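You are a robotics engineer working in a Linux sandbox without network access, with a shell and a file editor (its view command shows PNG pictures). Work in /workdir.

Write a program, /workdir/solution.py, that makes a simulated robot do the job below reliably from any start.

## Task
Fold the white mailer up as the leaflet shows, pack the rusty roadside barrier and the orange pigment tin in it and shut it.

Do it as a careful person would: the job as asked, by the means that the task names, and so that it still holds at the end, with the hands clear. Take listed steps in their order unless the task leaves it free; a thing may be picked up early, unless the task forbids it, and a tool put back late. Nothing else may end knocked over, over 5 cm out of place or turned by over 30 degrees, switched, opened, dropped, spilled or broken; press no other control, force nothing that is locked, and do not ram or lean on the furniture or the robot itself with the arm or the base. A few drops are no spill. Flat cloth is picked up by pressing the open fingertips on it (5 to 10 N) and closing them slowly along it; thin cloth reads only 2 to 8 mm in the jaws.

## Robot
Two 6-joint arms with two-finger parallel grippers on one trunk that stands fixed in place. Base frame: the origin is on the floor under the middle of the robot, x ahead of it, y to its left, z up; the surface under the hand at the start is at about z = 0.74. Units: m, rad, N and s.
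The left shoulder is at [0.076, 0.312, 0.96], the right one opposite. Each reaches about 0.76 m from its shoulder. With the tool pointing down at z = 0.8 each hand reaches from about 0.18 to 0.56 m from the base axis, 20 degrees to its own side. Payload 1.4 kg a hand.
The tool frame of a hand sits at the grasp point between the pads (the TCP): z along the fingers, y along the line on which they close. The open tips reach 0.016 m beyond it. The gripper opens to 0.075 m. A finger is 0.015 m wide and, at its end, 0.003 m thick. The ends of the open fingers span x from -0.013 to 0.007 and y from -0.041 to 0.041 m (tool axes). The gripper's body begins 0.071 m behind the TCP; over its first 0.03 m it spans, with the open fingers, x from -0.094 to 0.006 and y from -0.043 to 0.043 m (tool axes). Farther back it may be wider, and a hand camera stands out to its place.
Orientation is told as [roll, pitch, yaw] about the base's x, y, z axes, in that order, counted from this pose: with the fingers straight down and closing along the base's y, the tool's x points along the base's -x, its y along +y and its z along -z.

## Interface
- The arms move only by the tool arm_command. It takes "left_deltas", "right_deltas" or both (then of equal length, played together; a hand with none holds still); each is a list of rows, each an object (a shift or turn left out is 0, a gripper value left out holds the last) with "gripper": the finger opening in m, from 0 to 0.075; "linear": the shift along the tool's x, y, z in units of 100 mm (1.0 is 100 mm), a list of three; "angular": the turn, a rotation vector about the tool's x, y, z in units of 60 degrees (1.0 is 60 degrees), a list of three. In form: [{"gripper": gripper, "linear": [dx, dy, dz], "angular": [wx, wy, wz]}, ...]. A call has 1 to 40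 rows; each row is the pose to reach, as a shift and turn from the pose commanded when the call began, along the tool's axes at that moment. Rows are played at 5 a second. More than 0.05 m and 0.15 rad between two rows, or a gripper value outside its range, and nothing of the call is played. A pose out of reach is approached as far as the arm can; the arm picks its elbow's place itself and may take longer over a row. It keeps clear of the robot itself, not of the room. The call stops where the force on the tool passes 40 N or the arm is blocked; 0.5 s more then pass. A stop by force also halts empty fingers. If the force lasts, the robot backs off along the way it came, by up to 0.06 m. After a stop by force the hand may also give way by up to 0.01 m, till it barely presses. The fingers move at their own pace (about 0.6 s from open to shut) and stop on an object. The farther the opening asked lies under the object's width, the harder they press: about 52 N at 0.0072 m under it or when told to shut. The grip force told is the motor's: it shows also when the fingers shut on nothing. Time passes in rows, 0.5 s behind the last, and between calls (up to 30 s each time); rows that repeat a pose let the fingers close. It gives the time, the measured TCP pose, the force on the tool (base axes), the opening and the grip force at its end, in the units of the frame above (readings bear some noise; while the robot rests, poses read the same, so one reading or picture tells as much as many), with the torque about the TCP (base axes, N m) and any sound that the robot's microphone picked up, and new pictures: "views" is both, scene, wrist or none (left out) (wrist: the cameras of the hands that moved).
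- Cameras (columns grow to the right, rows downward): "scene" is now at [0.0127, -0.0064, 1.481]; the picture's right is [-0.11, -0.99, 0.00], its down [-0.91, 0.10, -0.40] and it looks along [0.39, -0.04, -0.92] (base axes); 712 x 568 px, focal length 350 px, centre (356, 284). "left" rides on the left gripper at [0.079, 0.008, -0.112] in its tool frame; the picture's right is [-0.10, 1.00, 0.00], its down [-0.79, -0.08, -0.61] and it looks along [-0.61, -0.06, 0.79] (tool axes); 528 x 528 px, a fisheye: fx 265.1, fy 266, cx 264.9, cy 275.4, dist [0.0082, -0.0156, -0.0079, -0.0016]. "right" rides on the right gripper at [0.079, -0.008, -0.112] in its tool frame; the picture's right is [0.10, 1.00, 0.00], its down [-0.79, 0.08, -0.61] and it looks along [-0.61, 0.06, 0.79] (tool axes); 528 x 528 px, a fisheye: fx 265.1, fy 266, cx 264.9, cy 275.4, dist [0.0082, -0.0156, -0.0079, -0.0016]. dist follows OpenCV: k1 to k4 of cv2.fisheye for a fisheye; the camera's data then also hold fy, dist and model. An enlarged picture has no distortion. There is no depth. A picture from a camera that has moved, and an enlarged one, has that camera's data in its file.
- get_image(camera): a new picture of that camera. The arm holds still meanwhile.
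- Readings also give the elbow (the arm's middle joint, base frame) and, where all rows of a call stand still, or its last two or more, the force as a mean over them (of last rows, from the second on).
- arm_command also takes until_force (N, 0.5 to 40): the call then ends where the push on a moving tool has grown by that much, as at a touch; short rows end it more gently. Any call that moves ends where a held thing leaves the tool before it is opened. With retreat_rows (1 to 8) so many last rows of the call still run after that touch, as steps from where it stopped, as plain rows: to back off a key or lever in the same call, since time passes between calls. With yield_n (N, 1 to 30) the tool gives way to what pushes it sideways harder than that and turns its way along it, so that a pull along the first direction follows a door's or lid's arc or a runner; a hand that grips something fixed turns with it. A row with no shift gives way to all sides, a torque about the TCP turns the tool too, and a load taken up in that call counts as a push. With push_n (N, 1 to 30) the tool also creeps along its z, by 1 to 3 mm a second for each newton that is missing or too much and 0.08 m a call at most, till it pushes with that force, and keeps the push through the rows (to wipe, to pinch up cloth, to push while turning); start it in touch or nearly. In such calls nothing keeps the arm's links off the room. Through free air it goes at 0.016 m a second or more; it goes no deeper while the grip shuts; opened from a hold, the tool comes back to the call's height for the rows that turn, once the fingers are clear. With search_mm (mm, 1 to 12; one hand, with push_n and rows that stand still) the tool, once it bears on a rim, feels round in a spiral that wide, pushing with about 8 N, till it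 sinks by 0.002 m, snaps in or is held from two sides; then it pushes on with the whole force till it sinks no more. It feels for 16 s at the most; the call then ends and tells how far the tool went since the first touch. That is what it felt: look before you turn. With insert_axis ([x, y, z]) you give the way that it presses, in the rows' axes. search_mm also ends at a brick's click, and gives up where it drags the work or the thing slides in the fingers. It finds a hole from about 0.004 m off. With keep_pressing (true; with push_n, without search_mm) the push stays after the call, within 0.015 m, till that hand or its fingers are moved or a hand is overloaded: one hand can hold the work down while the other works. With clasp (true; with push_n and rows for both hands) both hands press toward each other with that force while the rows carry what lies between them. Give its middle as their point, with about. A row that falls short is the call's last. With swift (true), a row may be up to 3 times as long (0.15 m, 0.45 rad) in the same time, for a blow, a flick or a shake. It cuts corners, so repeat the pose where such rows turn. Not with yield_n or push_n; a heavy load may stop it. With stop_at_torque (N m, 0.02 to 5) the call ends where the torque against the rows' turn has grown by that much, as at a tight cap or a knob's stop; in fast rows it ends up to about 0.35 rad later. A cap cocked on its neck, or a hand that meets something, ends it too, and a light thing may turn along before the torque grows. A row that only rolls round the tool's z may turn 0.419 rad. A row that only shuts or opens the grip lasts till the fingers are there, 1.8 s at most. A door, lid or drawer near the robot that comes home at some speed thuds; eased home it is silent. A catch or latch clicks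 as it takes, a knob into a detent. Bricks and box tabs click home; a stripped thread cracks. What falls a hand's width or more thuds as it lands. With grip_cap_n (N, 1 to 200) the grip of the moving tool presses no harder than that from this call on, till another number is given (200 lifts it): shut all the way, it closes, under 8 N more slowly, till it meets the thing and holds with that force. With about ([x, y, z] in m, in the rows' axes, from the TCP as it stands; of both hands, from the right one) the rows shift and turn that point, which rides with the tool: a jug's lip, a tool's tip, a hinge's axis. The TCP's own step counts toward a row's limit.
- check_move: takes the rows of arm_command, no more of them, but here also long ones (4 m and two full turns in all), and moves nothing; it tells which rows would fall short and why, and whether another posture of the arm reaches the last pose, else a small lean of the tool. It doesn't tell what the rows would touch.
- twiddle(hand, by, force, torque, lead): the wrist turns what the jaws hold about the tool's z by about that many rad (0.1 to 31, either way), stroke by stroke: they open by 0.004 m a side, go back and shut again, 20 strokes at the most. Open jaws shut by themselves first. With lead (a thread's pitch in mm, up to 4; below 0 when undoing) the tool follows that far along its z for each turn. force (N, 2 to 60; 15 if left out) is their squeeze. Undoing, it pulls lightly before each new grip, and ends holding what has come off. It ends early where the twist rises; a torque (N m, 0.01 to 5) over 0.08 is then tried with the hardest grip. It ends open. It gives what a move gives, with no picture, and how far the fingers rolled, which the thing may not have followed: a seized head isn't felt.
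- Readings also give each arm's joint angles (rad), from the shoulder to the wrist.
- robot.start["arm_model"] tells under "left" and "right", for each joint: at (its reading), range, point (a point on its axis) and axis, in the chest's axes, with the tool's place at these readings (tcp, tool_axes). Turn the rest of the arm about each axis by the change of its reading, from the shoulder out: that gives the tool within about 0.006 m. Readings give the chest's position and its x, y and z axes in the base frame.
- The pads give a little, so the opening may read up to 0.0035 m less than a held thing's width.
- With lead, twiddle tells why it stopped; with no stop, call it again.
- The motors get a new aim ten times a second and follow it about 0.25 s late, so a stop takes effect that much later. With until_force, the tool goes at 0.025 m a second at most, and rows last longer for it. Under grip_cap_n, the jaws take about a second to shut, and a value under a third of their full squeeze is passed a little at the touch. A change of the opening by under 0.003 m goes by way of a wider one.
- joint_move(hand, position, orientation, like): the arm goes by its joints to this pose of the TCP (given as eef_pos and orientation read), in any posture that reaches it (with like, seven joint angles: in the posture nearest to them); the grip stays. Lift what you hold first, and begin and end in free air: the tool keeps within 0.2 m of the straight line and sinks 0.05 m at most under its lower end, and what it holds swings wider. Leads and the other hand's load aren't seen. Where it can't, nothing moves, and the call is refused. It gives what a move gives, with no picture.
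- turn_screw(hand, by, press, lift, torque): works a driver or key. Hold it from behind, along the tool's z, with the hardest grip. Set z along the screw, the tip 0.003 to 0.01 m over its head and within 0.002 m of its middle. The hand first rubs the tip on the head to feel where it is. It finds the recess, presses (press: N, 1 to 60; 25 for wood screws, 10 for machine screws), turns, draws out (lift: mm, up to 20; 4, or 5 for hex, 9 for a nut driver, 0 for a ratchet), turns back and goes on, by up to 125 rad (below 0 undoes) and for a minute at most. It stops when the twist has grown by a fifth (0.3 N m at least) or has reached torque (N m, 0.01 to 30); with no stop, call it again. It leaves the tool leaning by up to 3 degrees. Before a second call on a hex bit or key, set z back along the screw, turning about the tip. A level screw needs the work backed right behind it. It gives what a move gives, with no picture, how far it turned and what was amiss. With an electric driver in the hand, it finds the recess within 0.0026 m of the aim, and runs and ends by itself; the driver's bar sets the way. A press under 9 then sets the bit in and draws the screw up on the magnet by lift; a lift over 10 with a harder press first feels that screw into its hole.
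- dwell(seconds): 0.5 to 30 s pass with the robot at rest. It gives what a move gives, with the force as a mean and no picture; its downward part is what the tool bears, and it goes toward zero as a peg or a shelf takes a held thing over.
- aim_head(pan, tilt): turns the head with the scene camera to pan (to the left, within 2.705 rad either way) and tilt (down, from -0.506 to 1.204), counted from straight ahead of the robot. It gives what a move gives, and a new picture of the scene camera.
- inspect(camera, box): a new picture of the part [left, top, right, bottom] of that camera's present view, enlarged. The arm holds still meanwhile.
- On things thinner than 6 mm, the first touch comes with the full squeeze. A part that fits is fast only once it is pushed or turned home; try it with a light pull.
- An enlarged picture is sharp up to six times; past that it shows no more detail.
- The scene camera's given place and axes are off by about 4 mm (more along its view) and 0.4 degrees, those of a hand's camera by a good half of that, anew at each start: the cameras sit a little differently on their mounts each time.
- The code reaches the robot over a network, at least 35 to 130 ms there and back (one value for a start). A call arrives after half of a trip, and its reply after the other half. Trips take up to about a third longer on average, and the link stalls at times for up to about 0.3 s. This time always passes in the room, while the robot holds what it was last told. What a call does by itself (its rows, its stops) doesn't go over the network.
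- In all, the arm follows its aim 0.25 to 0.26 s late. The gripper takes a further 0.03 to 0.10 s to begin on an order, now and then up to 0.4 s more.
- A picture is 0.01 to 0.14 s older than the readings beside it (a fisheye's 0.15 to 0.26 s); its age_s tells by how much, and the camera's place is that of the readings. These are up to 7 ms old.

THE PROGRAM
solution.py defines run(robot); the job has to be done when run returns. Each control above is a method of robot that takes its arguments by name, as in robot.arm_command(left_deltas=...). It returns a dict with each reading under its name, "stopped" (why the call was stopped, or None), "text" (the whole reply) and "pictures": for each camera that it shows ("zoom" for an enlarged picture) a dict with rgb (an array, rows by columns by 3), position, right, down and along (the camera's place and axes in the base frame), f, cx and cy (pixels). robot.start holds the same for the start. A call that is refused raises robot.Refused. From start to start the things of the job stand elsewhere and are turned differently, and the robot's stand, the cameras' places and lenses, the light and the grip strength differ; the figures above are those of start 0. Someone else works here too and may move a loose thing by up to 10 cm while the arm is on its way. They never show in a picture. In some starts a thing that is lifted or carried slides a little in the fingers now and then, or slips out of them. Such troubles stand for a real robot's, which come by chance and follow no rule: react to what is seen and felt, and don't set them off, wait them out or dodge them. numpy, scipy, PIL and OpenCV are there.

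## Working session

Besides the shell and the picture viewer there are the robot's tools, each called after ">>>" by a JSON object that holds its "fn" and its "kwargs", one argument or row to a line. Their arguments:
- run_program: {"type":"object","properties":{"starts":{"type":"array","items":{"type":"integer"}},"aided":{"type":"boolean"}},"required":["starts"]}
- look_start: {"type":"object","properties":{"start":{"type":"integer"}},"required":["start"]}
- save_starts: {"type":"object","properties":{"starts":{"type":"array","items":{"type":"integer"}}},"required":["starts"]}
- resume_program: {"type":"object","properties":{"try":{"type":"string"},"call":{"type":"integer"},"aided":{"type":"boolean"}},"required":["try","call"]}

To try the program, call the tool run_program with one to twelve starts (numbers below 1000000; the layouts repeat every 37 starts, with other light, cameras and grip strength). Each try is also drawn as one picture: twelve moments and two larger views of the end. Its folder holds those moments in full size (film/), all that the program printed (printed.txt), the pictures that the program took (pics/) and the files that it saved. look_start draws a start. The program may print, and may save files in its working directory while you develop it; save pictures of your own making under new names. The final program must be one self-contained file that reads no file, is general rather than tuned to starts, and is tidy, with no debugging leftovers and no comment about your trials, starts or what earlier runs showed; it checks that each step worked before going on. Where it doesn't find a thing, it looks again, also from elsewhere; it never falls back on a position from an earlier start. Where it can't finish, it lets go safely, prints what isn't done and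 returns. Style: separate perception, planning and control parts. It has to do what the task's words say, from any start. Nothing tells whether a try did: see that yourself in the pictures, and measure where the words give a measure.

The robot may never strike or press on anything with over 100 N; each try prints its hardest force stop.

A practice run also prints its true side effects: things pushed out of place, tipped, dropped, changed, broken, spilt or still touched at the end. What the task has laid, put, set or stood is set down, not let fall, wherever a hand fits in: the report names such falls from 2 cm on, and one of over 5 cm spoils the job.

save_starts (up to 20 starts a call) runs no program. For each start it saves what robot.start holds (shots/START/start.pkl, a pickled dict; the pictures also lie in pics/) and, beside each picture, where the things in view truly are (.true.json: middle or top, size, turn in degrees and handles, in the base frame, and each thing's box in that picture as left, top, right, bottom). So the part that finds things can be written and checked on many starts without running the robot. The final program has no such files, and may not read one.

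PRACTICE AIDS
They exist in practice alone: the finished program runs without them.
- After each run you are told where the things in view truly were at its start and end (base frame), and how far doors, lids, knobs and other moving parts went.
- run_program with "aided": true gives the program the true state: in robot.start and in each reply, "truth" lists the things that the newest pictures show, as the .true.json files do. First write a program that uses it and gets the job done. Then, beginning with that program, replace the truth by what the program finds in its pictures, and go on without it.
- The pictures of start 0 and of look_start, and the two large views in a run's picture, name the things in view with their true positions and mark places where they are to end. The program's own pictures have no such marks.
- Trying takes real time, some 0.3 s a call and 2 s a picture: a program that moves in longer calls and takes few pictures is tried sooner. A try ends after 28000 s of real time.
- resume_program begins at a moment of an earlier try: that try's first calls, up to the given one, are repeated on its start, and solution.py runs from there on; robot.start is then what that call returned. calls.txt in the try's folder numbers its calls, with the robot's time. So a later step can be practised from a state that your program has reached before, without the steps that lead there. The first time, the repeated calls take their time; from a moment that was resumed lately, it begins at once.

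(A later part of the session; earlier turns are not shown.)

```bash
cd /workdir; cat dev/core.py dev/model.py dev/plan.py
```

```text
import copy

import numpy as np
import cv2
from scipy.optimize import least_squares
from scipy.spatial.transform import Rotation

DOWN = np.diag([-1.0, 1.0, -1.0])
UP = np.array([0.0, 0.0, 1.0])
HANDS = ("left", "right")
MM = 0.001
TABLE = 0.74
OPEN = 75.0


def unit(v):
    v = np.asarray(v, float)
    return v / np.linalg.norm(v, axis=-1, keepdims=True)


def column(v):
    return np.asarray(v, float)[..., None]


def vector(*parts):
    return np.stack(np.broadcast_arrays(*parts), -1).astype(float)


def sind(degrees):
    return np.sin(np.radians(degrees))


def cosd(degrees):
    return np.cos(np.radians(degrees))


def turned(R, v):
    return np.einsum("...ij,...j->...i", R, v)


def rot(axis, angle):
    return cv2.Rodrigues(unit(axis) * float(angle))[0]


def rotvec(R):
    return Rotation.from_matrix(R).as_rotvec()


def from_rpy(rpy):
    return Rotation.from_euler("xyz", rpy).as_matrix() @ DOWN


def to_rpy(R):
    return Rotation.from_matrix(R @ DOWN).as_euler("xyz")


def tool_frame(z, y):
    z = unit(z)
    y = unit(y - z * np.sum(y * z, -1, keepdims=True))
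    return np.stack(np.broadcast_arrays(np.cross(y, z), y, z), -1)


class Kinematics:
    """One arm in closed form. Its angles are swing, shoulder, elbow, wrist pitch, wrist yaw and roll."""

    UPPER, FORE, FORE_BEND, WRIST = 0.264, np.hypot(0.245, 0.06), np.arctan2(0.06, 0.245), 0.074
    SHOULDER = np.array([0.02, 0.96])
    TCP = np.array([0.044, 0.0, 0.1663])
    LOW = np.radians([-145, -88, 2, -88, -88, -118])
    HIGH = np.radians([145, 118, 175, 88, 88, 118])
    STIFFNESS = np.array([80.0, 80.0, 80.0, 10.0, 10.0, 10.0])
    FLEX = np.array([0.0, 0.0, 0.0, 0.012, 0.012, 0.012])
    TRIM = np.array([0.015, 0.015, 0.015, 0.07, 0.05, 0.03])
    FRICTION = np.radians([0.08, 0.42, 0.33, 0.18, 0.2, 0.22])

    def __init__(self, hand):
        self.side = 1 if hand == "left" else -1
        self.base = np.array([0.06, 0.3 * self.side, 0.0])

    def from_reading(self, angles):
        swing, shoulder, _, elbow, pitch, yaw, roll = angles
        return np.array([-self.side * swing, shoulder, elbow, pitch, self.side * (yaw - np.pi / 2), -self.side * roll])

    def forward(self, q):
        """The TCP, the tool's axes, and a point and the axis of each joint."""
        q = np.asarray(q, float)[..., None]
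        swing, shoulder, elbow, pitch, yaw, roll = (q[..., i, :] for i in range(6))
        ahead = np.concatenate([np.cos(swing), np.sin(swing), 0 * swing], -1)
        across = np.cross(UP, ahead)

        def dipped(angle):
            return ahead * np.cos(angle) - UP * np.sin(angle)
        fore = shoulder + elbow - np.pi / 2
        link, back = dipped(fore + pitch), dipped(fore + pitch - np.pi / 2)
        points = [self.base + 0 * ahead, self.base + ahead * self.SHOULDER[0] + UP * self.SHOULDER[1]]
        points.append(points[-1] + self.UPPER * dipped(shoulder - np.pi / 2))
        points.append(points[-1] + self.FORE * dipped(fore - self.FORE_BEND))
        points += [points[-1] + self.WRIST * link] * 2
        z = link * np.cos(yaw) + across * np.sin(yaw)
        x = -back * np.cos(roll) - np.cross(z, back) * np.sin(roll)
        R = np.stack([x, np.cross(z, x), z], -1)
        axes = [UP + 0 * ahead, across, across, across, back, z]
        return points[-1] + R @ self.TCP, R, np.stack(points, -2), np.stack(axes, -2)

    def inverse(self, p, R):
        """The angles for a pose, and how far (rad) they keep from the limits; below 0 it is out of reach."""
        wrist = p - R @ self.TCP - self.base
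        swing = np.arctan2(wrist[..., 1], wrist[..., 0])
        ahead = np.stack([np.cos(swing), np.sin(swing), 0 * swing], -1)
        z = R[..., 2]
        yaw = np.arcsin(np.clip(np.sum(z * np.cross(UP, ahead), -1), -1, 1))
        dip = (np.arctan2(-z[..., 2], np.sum(z * ahead, -1)) + np.pi / 2) % (2 * np.pi) - np.pi / 2
        back = ahead * np.sin(dip)[..., None] + UP * np.cos(dip)[..., None]
        roll = np.arctan2(-np.sum(np.cross(z, back) * R[..., 0], -1), -np.sum(back * R[..., 0], -1))
        out = np.hypot(wrist[..., 0], wrist[..., 1]) - self.WRIST * np.cos(dip) - self.SHOULDER[0]
        rise = wrist[..., 2] + self.WRIST * np.sin(dip) - self.SHOULDER[1]
        span = np.hypot(out, rise)
        bend = np.arccos(np.clip((span ** 2 - self.UPPER ** 2 - self.FORE ** 2) / (2 * self.UPPER * self.FORE), -1, 1))
        shoulder = np.arctan2(out, rise) - np.arctan2(self.FORE * np.sin(bend), self.UPPER + self.FORE * np.cos(bend))
        elbow = bend + self.FORE_BEND
        q = np.stack([swing, shoulder, elbow, dip - (shoulder + elbow - np.pi / 2), yaw, roll], -1)
        margin = np.minimum(q - self.LOW, self.HIGH - q).min(-1)
        return q, np.minimum(margin, (self.UPPER + self.FORE - 0.004 - span) * 6)

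    def torques(self, q, point, force, moment=(0, 0, 0)):
        """What a force at a point of the tool (tool axes, from the TCP) and a moment do to each joint."""
        p, R, points, axes = self.forward(q)
        return np.cross(axes, (p + turned(R, point))[..., None, :] - points) @ force + axes @ moment

    def sag(self, q):
        return self.FLEX * self.torques(q, np.array([-0.044, 0.0, -0.096]), -8.8 * UP)

CARD = 0.003


def arc(centre, radius, start, end, count=6):
    a = np.radians(np.linspace(start, end, count))
    return list(zip(centre[0] + radius * np.cos(a), centre[1] + radius * np.sin(a)))


def mirrored(half):
    """The whole of a line that is given on its +X side."""
    return half + [(-x, y) for x, y in half[::-1]]


class Panel:
    """A stiff piece of the blank: its crease and its cut edges, in millimetres on the flat blank."""

    def __init__(self, name, parent, pivot, outward, cuts, outline=None):
        self.name, self.parent = name, parent
        self.pivot = np.r_[pivot, 0.0] / 1000
        self.outward = np.r_[outward, 0.0]
        self.axis = np.cross(self.outward, UP)
        self.along = np.abs(self.axis) * (-1 if outward[0] and pivot[1] > 0 else 1)
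        self.outline = np.array(outline or cuts[0], float) / 1000
        self.cuts = [np.array(c, float) / 1000 for c in cuts]
        self.corner = self.outline.min(0)
        size = np.ceil((self.outline.max(0) - self.corner) * 2000).astype(int) + 1
        self.mask = np.zeros(size[::-1], np.uint8)
        cv2.fillPoly(self.mask, [np.round((self.outline - self.corner) * 2000).astype(np.int32)], 1)

    def holds(self, xy):
        i = np.round((xy - self.corner) * 2000).astype(int)
        inside = ((i >= 0) & (i < self.mask.shape[::-1])).all(-1)
        inside[inside] = self.mask[i[inside][:, 1], i[inside][:, 0]] > 0
        return inside


def blank_panels():
    """X runs along the front wall, Y toward the lid, from the middle of the floor."""
    front_edge = mirrored([(94.8, -126.9)] + arc((0, -126.9), 10.8, 0, 75, 4))
    panels = [
        Panel("floor", None, (0, 0), (1, 0), [], mirrored([(98.3, -61.5), (98.3, 61.5)])),
        Panel("front", "floor", (0, -61.5), (0, -1), [front_edge], front_edge + [(-94.8, -61.5), (94.8, -61.5)]),
        Panel("back", "floor", (0, 61.5), (0, 1), [], mirrored([(94.8, 61.5), (94.8, 126.5)])),
        Panel("lid", "back", (0, 126.5), (0, 1), [], mirrored([(87.5, 126.5), (87.5, 246.5)])),
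        Panel("flap", "lid", (0, 246.5), (0, 1), [mirrored([(83.1, 248.5)] + arc((61.1, 285), 22, 0, 90))]),
    ]
    for side, s in (("left", -1), ("right", 1)):
        def line(points, t=1):
            return [(s * x, t * y) for x, y in points]

        def both(points):
            return line(points) + line(points[::-1], -1)
        for end, t in (("front", -1), ("back", 1)):
            ear = line([(97, 65), (149.5, 65), (153.5, 69), (153.5, 109), (128.5, 122.8), (97, 124.8)], t)
            panels.append(Panel(f"{side} {end} ear", end, (s * 94.8, t * 94.5), (s, 0), [ear],
                                line([(94.8, 65)], t) + ear + line([(94.8, 125)], t)))
        inner = both([(170.1, 59), (234.7, 56.3)])
        rim = line([(171, 59), (234.7, 56.3), (234.7, 45)])
        wing = line([(89, 129.5), (104, 134.4), (120, 146.3), (133, 162), (144, 181), (144, 221.2), (89, 241)])
        panels += [
            Panel(side + " wall", "floor", (s * 98.3, 0), (s, 0),
                  [line([(99, 63.3), (163.3, 63.3)], t) for t in (1, -1)], both([(98.3, 63.3), (163.3, 63.3)])),
            Panel(side + " top", side + " wall", (s * 163.3, 0), (s, 0), [], both([(163.3, 59), (170.1, 59)])),
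            Panel(side + " inner", side + " top", (s * 170.1, 0), (s, 0),
                  [rim, both([(234.7, 19)]), [(x, -y) for x, y in rim]], inner),
            Panel(side + " wing", "lid", (s * 87.5, 185), (s, 0), [wing],
                  line([(87.5, 129)]) + wing + line([(87.5, 242)])),
        ]
    return panels


PANELS = blank_panels()
INDEX = {p.name: i for i, p in enumerate(PANELS)}


def ancestry():
    table = np.zeros((len(PANELS), len(PANELS)), bool)
    for i, p in enumerate(PANELS[1:], 1):
        table[i] = table[INDEX[p.parent]]
        table[i, i] = True
    return table


CARRIED_BY = ancestry()


class Mailer:
    """Where the floor lies and how far each crease is folded; frames take the flat blank to each panel's place."""

    def __init__(self, origin, R, angles=None):
        self.origin, self.R = np.array(origin, float), np.array(R, float)
        self.angles = np.zeros(len(PANELS)) if angles is None else np.array(angles, float)
        self.yaw = np.degrees(np.arctan2(self.R[1, 0], self.R[0, 0]))
        self.frames = [(self.R, self.origin + self.R[:, 2] * CARD / 2)]
        for p, angle in zip(PANELS[1:], self.angles[1:]):
            R, t = self.frames[INDEX[p.parent]]
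            fold = rot(p.axis, angle)
            self.frames.append((R @ fold, t + R @ (p.pivot - fold @ p.pivot)))

    def __getitem__(self, name):
        return float(np.degrees(self.angles[INDEX[name]]))

    def folded(self, changes):
        angles = self.angles.copy()
        for name, degrees in changes.items():
            angles[INDEX[name]] = np.radians(degrees)
        return Mailer(self.origin, self.R, angles)

    @property
    def ajar(self):
        """How many degrees the lid is short of shut."""
        return 180 - self["back"] - self["lid"]

    def lid_at(self, ajar, flap):
        return self.folded({"lid": 180 - self["back"] - ajar, "flap": flap})

    def latched(self, side):
        return self[side + " wall"] > 80 and self[side + " top"] > 70

    def locked(self):
        """The creases that a side holds fast once it is rolled in, with their angles."""
        angles = {}
        for side in filter(self.latched, HANDS):
            angles.update({name: 90 for name in INDEX if name.startswith(side) and "wing" not in name}, front=86, back=87)
        return angles

    def encloses(self, points, margin=0.0):
        """Whether these points lie over the floor, by so many millimetres, with walls round them."""
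        x, y, _ = np.moveaxis(np.abs((points - self.origin) @ self.R) / MM, -1, 0)
        return (x < 90 - margin) & (y < 60 - margin) & all(map(self.latched, HANDS))

    def laid(self, x, y, yaw):
        return Mailer([x, y, TABLE], rot(UP, np.radians(yaw)), self.angles)

    def toward(self, other, share):
        turn = cv2.Rodrigues(rotvec(other.R @ self.R.T) * share)[0]
        return Mailer(self.origin + share * (other.origin - self.origin), turn @ self.R,
                      self.angles + share * (other.angles - self.angles))

    def at(self, x, y, z=0.0):
        """The point so many millimetres from the floor's middle, in the mailer's axes."""
        return self.origin + self.way(x, y, z) * MM

    def way(self, x, y, z=0.0):
        return vector(x, y, z) @ self.R.T

    def axes(self, name):
        """A panel's directions: along its crease (with X, or Y, or down once it stands), away from it, and inside."""
        panel, R = PANELS[INDEX[name]], self.frames[INDEX[name]][0]
        return R @ panel.along, R @ panel.outward, R[:, 2]

    def on(self, name, along, out, inside=0.0):
        """The point so many millimetres from the middle of a panel's crease, in the panel's directions."""
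        R, t = self.frames[INDEX[name]]
        return t + R @ PANELS[INDEX[name]].pivot + vector(along, out, inside) @ np.array(self.axes(name)) * MM


def sprung_back(folded):
    """The angle at which a crease comes to rest after it was folded so far."""
    return max(0.0, 0.6 * (folded - 16))


def crease_moment(name, rest, angle):
    """What it takes (N m) to hold a crease that rested at one angle at another."""
    panel = PANELS[INDEX[name]]
    length = np.ptp(panel.outline @ panel.axis[:2])
    rest = max(rest, 0.0)
    return (1.3 if "wall" in name else 0.7) * length * np.clip((angle - rest) / (rest / 1.5 + 16), 0, 1)


def rim_of(mailer):
    """Points round all the panels."""
    rims = [np.linspace(p.outline, np.roll(p.outline, 1, 0), 4 if len(p.outline) < 8 else 1, endpoint=False)
            for p in PANELS]
    return np.vstack([rim.reshape(-1, 2) @ R[:, :2].T + t for rim, (R, t) in zip(rims, mailer.frames)])


def hand_balls():
    """Balls that fill the hand, in tool axes: x, y, z, radius, and the finger (-1 or 1) that each rides on."""
    balls = []
    for depth, count in ((1.5, 2), (8, 3), (16, 3), (25, 4), (36, 4), (48, 4), (62, 5), (76, 5)):
        radius = 1.5 + depth / 8
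        far = np.interp(depth, (0, 56, 71), (-5, -55, -95))
        balls += [(x, s * radius, 16 - depth, radius, s) for s in (-1, 1)
                  for x in np.linspace(7 - radius, far + 1.4 * radius, count)]
    balls += [(x, y, -86, 17, 0) for x in (-81, -57, -33, -9) for y in (-31, 0, 31)]
    balls += [(-44, 0, z, 33, 0) for z in (-115, -140)]
    balls += [(x, 0, -95 - 0.4 * x, 10, 0) for x in (15, 32, 49, 66)] + [(85, 0, -125, 21, 0)]
    return np.array(balls) * [MM, MM, MM, MM, 1]


HAND = hand_balls()
LINKS = np.array([(4, 0, 0, 36), (4, -30, 0, 38), (4, -9, 63, 40), (3, 0, 0, 48), (3, -55, 15, 45), (3, -115, 38, 48),
                  (3, -197, 34, 58), (2, 0, 0, 56), (2, -90, 0, 44)]) * [1, MM, MM, MM]
RADII = np.r_[HAND[:, 3], LINKS[:, 3]]
FINGERS = np.r_[HAND[:, 4] != 0, np.zeros(len(LINKS), bool)]
TIPS = FINGERS * np.where(np.r_[HAND[:, 2], LINKS[:, 3]] > 0.005, 1.0, 0.004)
PALM = np.r_[(HAND[:, 2] > -0.11) & (HAND[:, 4] == 0), np.zeros(len(LINKS))] * 0.016
SLACK = np.where(FINGERS, 0.006, 0.016)


def arm_balls(kin, q, opening):
    p, R, points, axes = kin.forward(q)
    local = HAND[:, :3] + HAND[:, 4:] * [0, opening * MM / 2, 0]
    end = LINKS[:, 0].astype(int)
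    along = unit(points[..., end, :] - points[..., end - 1, :])
    links = points[..., end, :] + along * LINKS[:, 1:2] + np.cross(along, axes[..., 1:2, :]) * LINKS[:, 2:3]
    return np.concatenate([p[..., None, :] + local @ np.swapaxes(R, -1, -2), links], -2)


def panel_fields():
    """For each panel the distance to its outline on a millimetre grid round its middle."""
    grid = np.stack(np.meshgrid(np.arange(-160, 161), np.arange(-160, 161), indexing="ij"), -1) * MM
    middles = np.array([np.r_[(p.outline.min(0) + p.outline.max(0)) / 2, 0] for p in PANELS])
    fields = [cv2.distanceTransform((~p.holds(grid + m[:2])).astype(np.uint8), cv2.DIST_L2, 5) * MM
              for p, m in zip(PANELS, middles)]
    return middles, np.array(fields)


MIDDLES, FIELDS = panel_fields()


def card_gaps(mailer, points):
    """The distance of each point from each panel."""
    R, t = (np.array(v) for v in zip(*mailer.frames))
    local = (points @ R - (np.einsum("pi,pij->pj", t, R) + MIDDLES)[:, None]).astype(np.float32)
    i = np.clip(local[..., :2] * 1000 + 160.5, 0, 320).astype(np.int32)
    aside = FIELDS[np.arange(len(PANELS))[:, None], i[..., 0], i[..., 1]]
    return np.hypot(aside, np.maximum(np.abs(local[..., 2]) - CARD / 2, 0))


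class Block:
    """A box, turned by the yaw and leaning along its length."""

    def __init__(self, centre, size, yaw=0.0, lean=0.0):
        self.centre, self.half, self.yaw = np.array(centre, float), np.array(size, float) / 2, yaw
        self.R = rot(UP, yaw) @ rot((0, 1, 0), lean)

    def rim(self):
        """Points along its edges."""
        return self.centre + vector(*np.meshgrid(np.linspace(-1, 1, 7), (-1, 1), (-1, 1))).reshape(-1, 3) * self.half @ self.R.T

    def gaps(self, points):
        beyond = np.abs((points - self.centre) @ self.R) - self.half
        return np.linalg.norm(np.maximum(beyond, 0), axis=-1) + np.minimum(beyond.max(-1), 0)


TRUNK = [Block((0.045, 0, 0.66), (0.23, 0.82, 0.46)), Block((0, 0, 1.2), (0.14, 0.14, 0.7)),
         Block((0.06, 0.3, 0.93), (0.13, 0.13, 0.16)), Block((0.06, -0.3, 0.93), (0.13, 0.13, 0.16))]


class Step:
    """A point of the tool (tip: mm, tool axes) at a place, the mailer's state, and the push and the moment given there."""

    def __init__(self, place, R, tip, opening, mailer, touch=(), push=(0, 0, 0), speed=0.05, moment=(0, 0, 0)):
        self.R, self.tip, self.opening, self.mailer = R, np.asarray(tip, float) * MM, opening, mailer
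        self.p = place - turned(R, self.tip)
        self.touch, self.push, self.speed = touch, np.asarray(push, float), speed
        self.moment = np.asarray(moment, float)


def turned_about(points, poses):
    """Where the points of a thing are when it is laid on the table at each (x, y, yaw)."""
    x, y, yaw = np.moveaxis(poses[..., None, :], -1, 0)
    c, s = cosd(yaw), sind(yaw)
    return vector(x + c * points[:, 0] - s * points[:, 1], y + s * points[:, 0] + c * points[:, 1], TABLE + points[:, 2])


class Room:
    """What the hands must keep clear of."""

    def __init__(self):
        self.blocks = {}
        self.near, self.far, self.right, self.left = 0.0, 1.0, -1.0, 1.0

    def on_table(self, points):
        """How far within the table's edges these points lie."""
        x, y = points[..., 0], points[..., 1]
        return np.minimum(np.minimum(x - self.near, self.far - x), np.minimum(y - self.right, self.left - y))

    def bears(self, points):
        return self.on_table(points) > 0

    def mailer_gaps(self, mailer, poses):
        """How far the mailer, laid at each (x, y, yaw), keeps from other things and from falling off the table."""
        rim = (rim_of(mailer) - mailer.origin) @ mailer.R
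        points = turned_about(np.vstack([rim, [0, 0.02, 0]]), poses)
        gap = self.on_table(points[..., -1, :]) - 0.045
        for block in self.blocks.values():
            gap = np.minimum(gap, block.gaps(points).min(-1))
        return gap

    def load_gaps(self, points, mailer):
        """How far the points of a carried thing keep from everything, in units of its slack."""
        gap = np.minimum(points[..., 2] - TABLE, card_gaps(mailer, points.reshape(-1, 3)).min(0).reshape(points.shape[:-1]) - 0.006)
        return np.min([gap] + [block.gaps(points) for block in (*self.blocks.values(), *TRUNK)], 0) / 0.008

    def gaps(self, balls, mailer, touch=(), others=None):
        """How far each ball keeps from everything, in units of its slack."""
        gap = balls[..., 2] - TABLE + np.where(FINGERS & ("table" in touch), 1.0, 0.0)
        if "footing" in touch:
            gap = np.minimum(gap, np.where(TIPS > 0.5, self.on_table(balls) - 0.003, 1.0))
        for name, block in self.blocks.items():
            gap = np.minimum(gap, block.gaps(balls) + np.where(FINGERS & (name in touch), 1.0, 0.0))
        for block in TRUNK:
            gap[..., :-3] = np.minimum(gap[..., :-3], block.gaps(balls[..., :-3, :]))
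        if mailer is not None:
            card = card_gaps(mailer, balls.reshape(-1, 3)).reshape((-1,) + balls.shape[:-1])
            card[[INDEX[name] for name in touch if name in INDEX]] += FINGERS
            card[[INDEX[name[:-5]] for name in touch if name.endswith(" face")]] += TIPS
            card[[INDEX[name[:-1]] for name in touch if name.endswith("!")]] += PALM
            gap = np.minimum(gap, card.min(0))
        if others is not None:
            centres, radii, flat = (v.astype(np.float32) for v in (*others, balls.reshape(-1, 3)))
            apart = np.sum(flat ** 2, 1)[:, None] + np.sum(centres ** 2, 1) - 2 * flat @ centres.T
            gap = np.minimum(gap, (np.sqrt(np.maximum(apart, 0)) - radii - 0.008).min(1).reshape(gap.shape))
        return (gap - RADII) / SLACK


def steps_of(stroke):
    return [step for part in stroke.values() for step in part]


class Planner:
    def __init__(self, room):
        self.room = room
        self.kin = {hand: Kinematics(hand) for hand in HANDS}
        self.random = np.random.default_rng(0)

    def swept(self, hand, steps):
        """The balls of an arm all along its steps, as an obstacle for the other arm."""
        kin = self.kin[hand]
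        keep = ~FINGERS | (np.arange(len(RADII)) % 3 == 0)
        balls = [arm_balls(kin, kin.inverse(s.p, s.R)[0], s.opening)[keep] for s in steps]
        balls, radii = np.concatenate(balls), np.tile(RADII[keep], len(steps))
        distinct = np.unique(np.round(np.c_[balls, radii] / 0.014), axis=0, return_index=True)[1]
        return balls[distinct], radii[distinct]

    def judge(self, hand, steps, cost, others, shortlist):
        """Adds what the joint limits and the gaps cost; only the most hopeful few are checked for gaps."""
        kin, count = self.kin[hand], len(cost)
        p = np.stack([np.broadcast_to(s.p, (count, 3)) for s in steps])
        R = np.stack([np.broadcast_to(s.R, (count, 3, 3)) for s in steps])
        q, margin = kin.inverse(p, R)
        near = np.linalg.norm(np.diff(p, axis=0), axis=2) < 0.1
        leap = (near * np.abs(np.diff(q, axis=0)).max(2) > 1.5).any(0)
        margin = np.where(leap, -1.0, margin.min(0))
        cost = cost + 10 * np.maximum(1 - margin / 0.2, 0) ** 2 + 100 * (margin < 0.01)
        order = np.argsort(cost)[:shortlist]
        gap = np.min([self.room.gaps(arm_balls(kin, q[i, order], s.opening), s.mailer, s.touch,
                                     None if i and np.array_equal(q[i], q[i - 1]) else others)
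                      for i, s in enumerate(steps)], 0)
        crowding = np.maximum(1 - gap, 0) ** 2
        return order, cost[order] + 10 * crowding.max(1) + 10 * crowding.mean(1) + 100 * (gap.min(1) < 0)

    def choose(self, hand, build, ranges, others=None, rounds=5):
        """The best values for build(**values); a range is (low, high) or (low, high, liked, how far off costs 1).

        Gives the cost and the values. From a cost of 100 on, the stroke can't be done.
        """
        low, high, liked, leeway = np.array([(*r, 0, np.inf)[:4] for r in ranges.values()], float).T
        values = self.random.uniform(low, high, (600, len(low)))
        for i in range(rounds):
            cost = np.sum(((values - liked) / leeway) ** 2, 1)
            steps = steps_of(build(**dict(zip(ranges, values.T))))
            order, cost = self.judge(hand, steps, cost, others, 40 if i else 150)
            best = values[order[np.argsort(cost)[:5]]]
            mutants = best[self.random.integers(0, 5, 35)] + self.random.normal(size=(35, len(low))) * (
                high - low) * 0.15 * 0.6 ** i
            values = np.vstack([best, np.clip(mutants, low, high)])
        return cost.min(), dict(zip(ranges, best[0]))

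    def route(self, hand, start, goal, opening, mailer, others, load=None):
        """Joint angles to pass through on a free way from start to goal, or None; load are points in the tool's axes."""
        kin = self.kin[hand]

        def gaps(q):
            gap = self.room.gaps(arm_balls(kin, q, opening), mailer, (), others).min(-1)
            if load is None:
                return gap
            p, R = kin.forward(q)[:2]
            return np.minimum(gap, self.room.load_gaps(p[..., None, :] + load @ np.swapaxes(R, -1, -2), mailer).min(-1))

        def free(way, wary):
            for a, b in zip(way[:-1], way[1:]):
                q = np.linspace(a, b, int(np.abs(b - a).max() / 0.035) + 2)
                need = np.minimum(*(g - 0.2 + np.abs(q - end).max(1) * 10 * wary ** 2 for g, end in ends))
                if (gaps(q) < np.minimum(need, 0.8 * wary)).any():
                    return False
            return True
        ends = [(gaps(q), q) for q in (start, goal)]
        for wary in (1.0, 0.4):
            if free([start, goal], wary):
                return [goal]
            for count, scatter in ((1, 0.2), (2, 0.2), (1, 0.5), (2, 0.4), (2, 0.7)):
                share = self.random.uniform(0, 1, (300, 1, 1)) if count == 1 else np.array([[[0.05], [0.95]]])
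                vias = start + share * (goal - start) + self.random.normal(size=(300, count, 6)) * scatter
                vias = np.clip(vias, kin.LOW + 0.1, kin.HIGH - 0.1)
                vias = vias[(gaps(vias) > 1.5).all(1) & (vias[..., 2] > 0.6).all(1)]
                ways = [np.vstack([start, via, goal]) for via in vias]
                ways.sort(key=lambda way: np.linalg.norm(np.diff(way, axis=0) * [2, 2, 2, 1, 1, 0.5], axis=1).sum())
                for way in ways[:50]:
                    if free(way, wary):
                        return list(way[1:])
        return None

    def slide_way(self, mailer, goal):
        """Poses (x, y, yaw) by which the mailer gets to the goal clear of all else, or None."""
        start = np.r_[mailer.origin[:2], mailer.yaw]
        turn = (goal[2] - start[2] + 180) % 360 - 180
        ends = vector(*goal[:2], start[2] + turn - np.sign(turn) * 360 * (np.arange(400) % 4 == 3))
        shares = np.linspace(0, 1, 25)[1:, None, None]
        bulges = self.random.normal(size=(2, 400, 3)) * [0.07, 0.12, 20] * np.linspace(0, 1, 400)[:, None]
        ways = start + shares * (ends - start) + np.sin(np.pi * shares) * (bulges[0] + (2 * shares - 1) * bulges[1])
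        gap = self.room.mailer_gaps(mailer, ways)
        cost = np.linalg.norm(np.diff(ways, axis=0) * [1, 1, 0.003], axis=2).sum(0)
        cost += 0.3 * np.mean(np.maximum(1 - gap / 0.03, 0) ** 2, 0)
        cost += np.mean(np.maximum(np.abs(ways[..., 0] - 0.38) - 0.06, 0), 0) * 5
        cost += 100 * (gap.min(0) < min(0.004, self.room.mailer_gaps(mailer, start) - 0.002))
        return ways[:, cost.argmin()] if cost.min() < 100 else None

    def places(self, mailer, liked, count=16):
        """Poses (x, y, yaw) at which the mailer lies clear of all else, from the nearest to the liked one on."""
        astray = np.random.default_rng(0).normal(size=(800, 3)) * np.linspace(0, 2.5, 800)[:, None]
        astray = astray[np.argsort(np.linalg.norm(astray, axis=1))]
        poses = liked + astray * [0.025, 0.05, 14]
        chosen = []
        for i in np.flatnonzero(self.room.mailer_gaps(mailer, poses) > 0.015):
            if all(np.linalg.norm(astray[i] - astray[k]) > 0.9 for k in chosen):
                chosen.append(i)
        return poses[chosen[:count]]

    def spots(self, name, mailer, home):
        """Poses (x, y, yaw) at which one of the goods is much less in the way of the work than now, the best first."""
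        room, good = self.room, self.room.blocks[name]
        now = np.r_[good.centre[:2], np.degrees(good.yaw)]
        poses = np.vstack([now, self.random.uniform((max(room.near, 0.24), room.right, -50), (0.56, room.right + 0.2, 50), (3000, 3))])
        points = turned_about(((good.rim() - good.centre) @ good.R)[::2] + good.half[2] * UP, poses)
        leeway = 0.05 * np.minimum(np.abs(points[..., 0] - home[0]) / 0.14, 1) ** 2
        cost = np.maximum(points[..., 1] - home[1] + 0.35 - leeway, 0).max(1) + 0.04 * np.linalg.norm(poses[:, :2] - now[:2], axis=1)
        gap = np.minimum(room.on_table(points) + 0.025, card_gaps(mailer, points.reshape(-1, 3)).min(0).reshape(len(poses), -1))
        for block in [block for key, block in room.blocks.items() if key not in (name, "next table")]:
            gap = np.minimum(gap, block.gaps(points))
        better = np.flatnonzero((gap.min(1) > 0.037) & (cost < cost[0] - 0.02))
        return poses[better[np.argsort(cost[better])][:60:12]]

    def lookouts(self, hand, mailer, count):
        """Postures, as unlike as may be, from which the hand's camera sees the mailer well."""
        kin, n = self.kin[hand], 6000
        p = mailer.origin + self.random.uniform((-0.2, -0.25, 0.09), (0.1, 0.25, 0.17), (n, 3))
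        R = leaning(mailer, *self.random.uniform((-45, -45, -180), (45, 45, 180), (n, 3)).T)
        q, margin = kin.inverse(p, R)
        camera, sight = p + R @ [0.08, 0, -0.11], R @ [-0.45, 0, 0.89]
        aside = np.linalg.norm(camera + sight * (TABLE - camera[:, 2:]) / sight[:, 2:] - mailer.at(0, 40), axis=1)
        q = q[np.argsort(aside + (margin < 0.15) + (sight[:, 2] > -0.5))[:min(300, np.sum(margin > 0.15) // 4)]]
        q = q[self.room.gaps(arm_balls(kin, q, OPEN), mailer).min(1) > 2.5]
        chosen = [q[0]]
        while len(chosen) < count:
            apart = np.linalg.norm((q[:, None] - chosen) * [2, 2, 2, 1.5, 1.5, 0.7], axis=2)
            chosen.append(q[apart.min(1).argmax()])
        return chosen[:1] + sorted(chosen[1:], key=lambda posture: posture[5])
```

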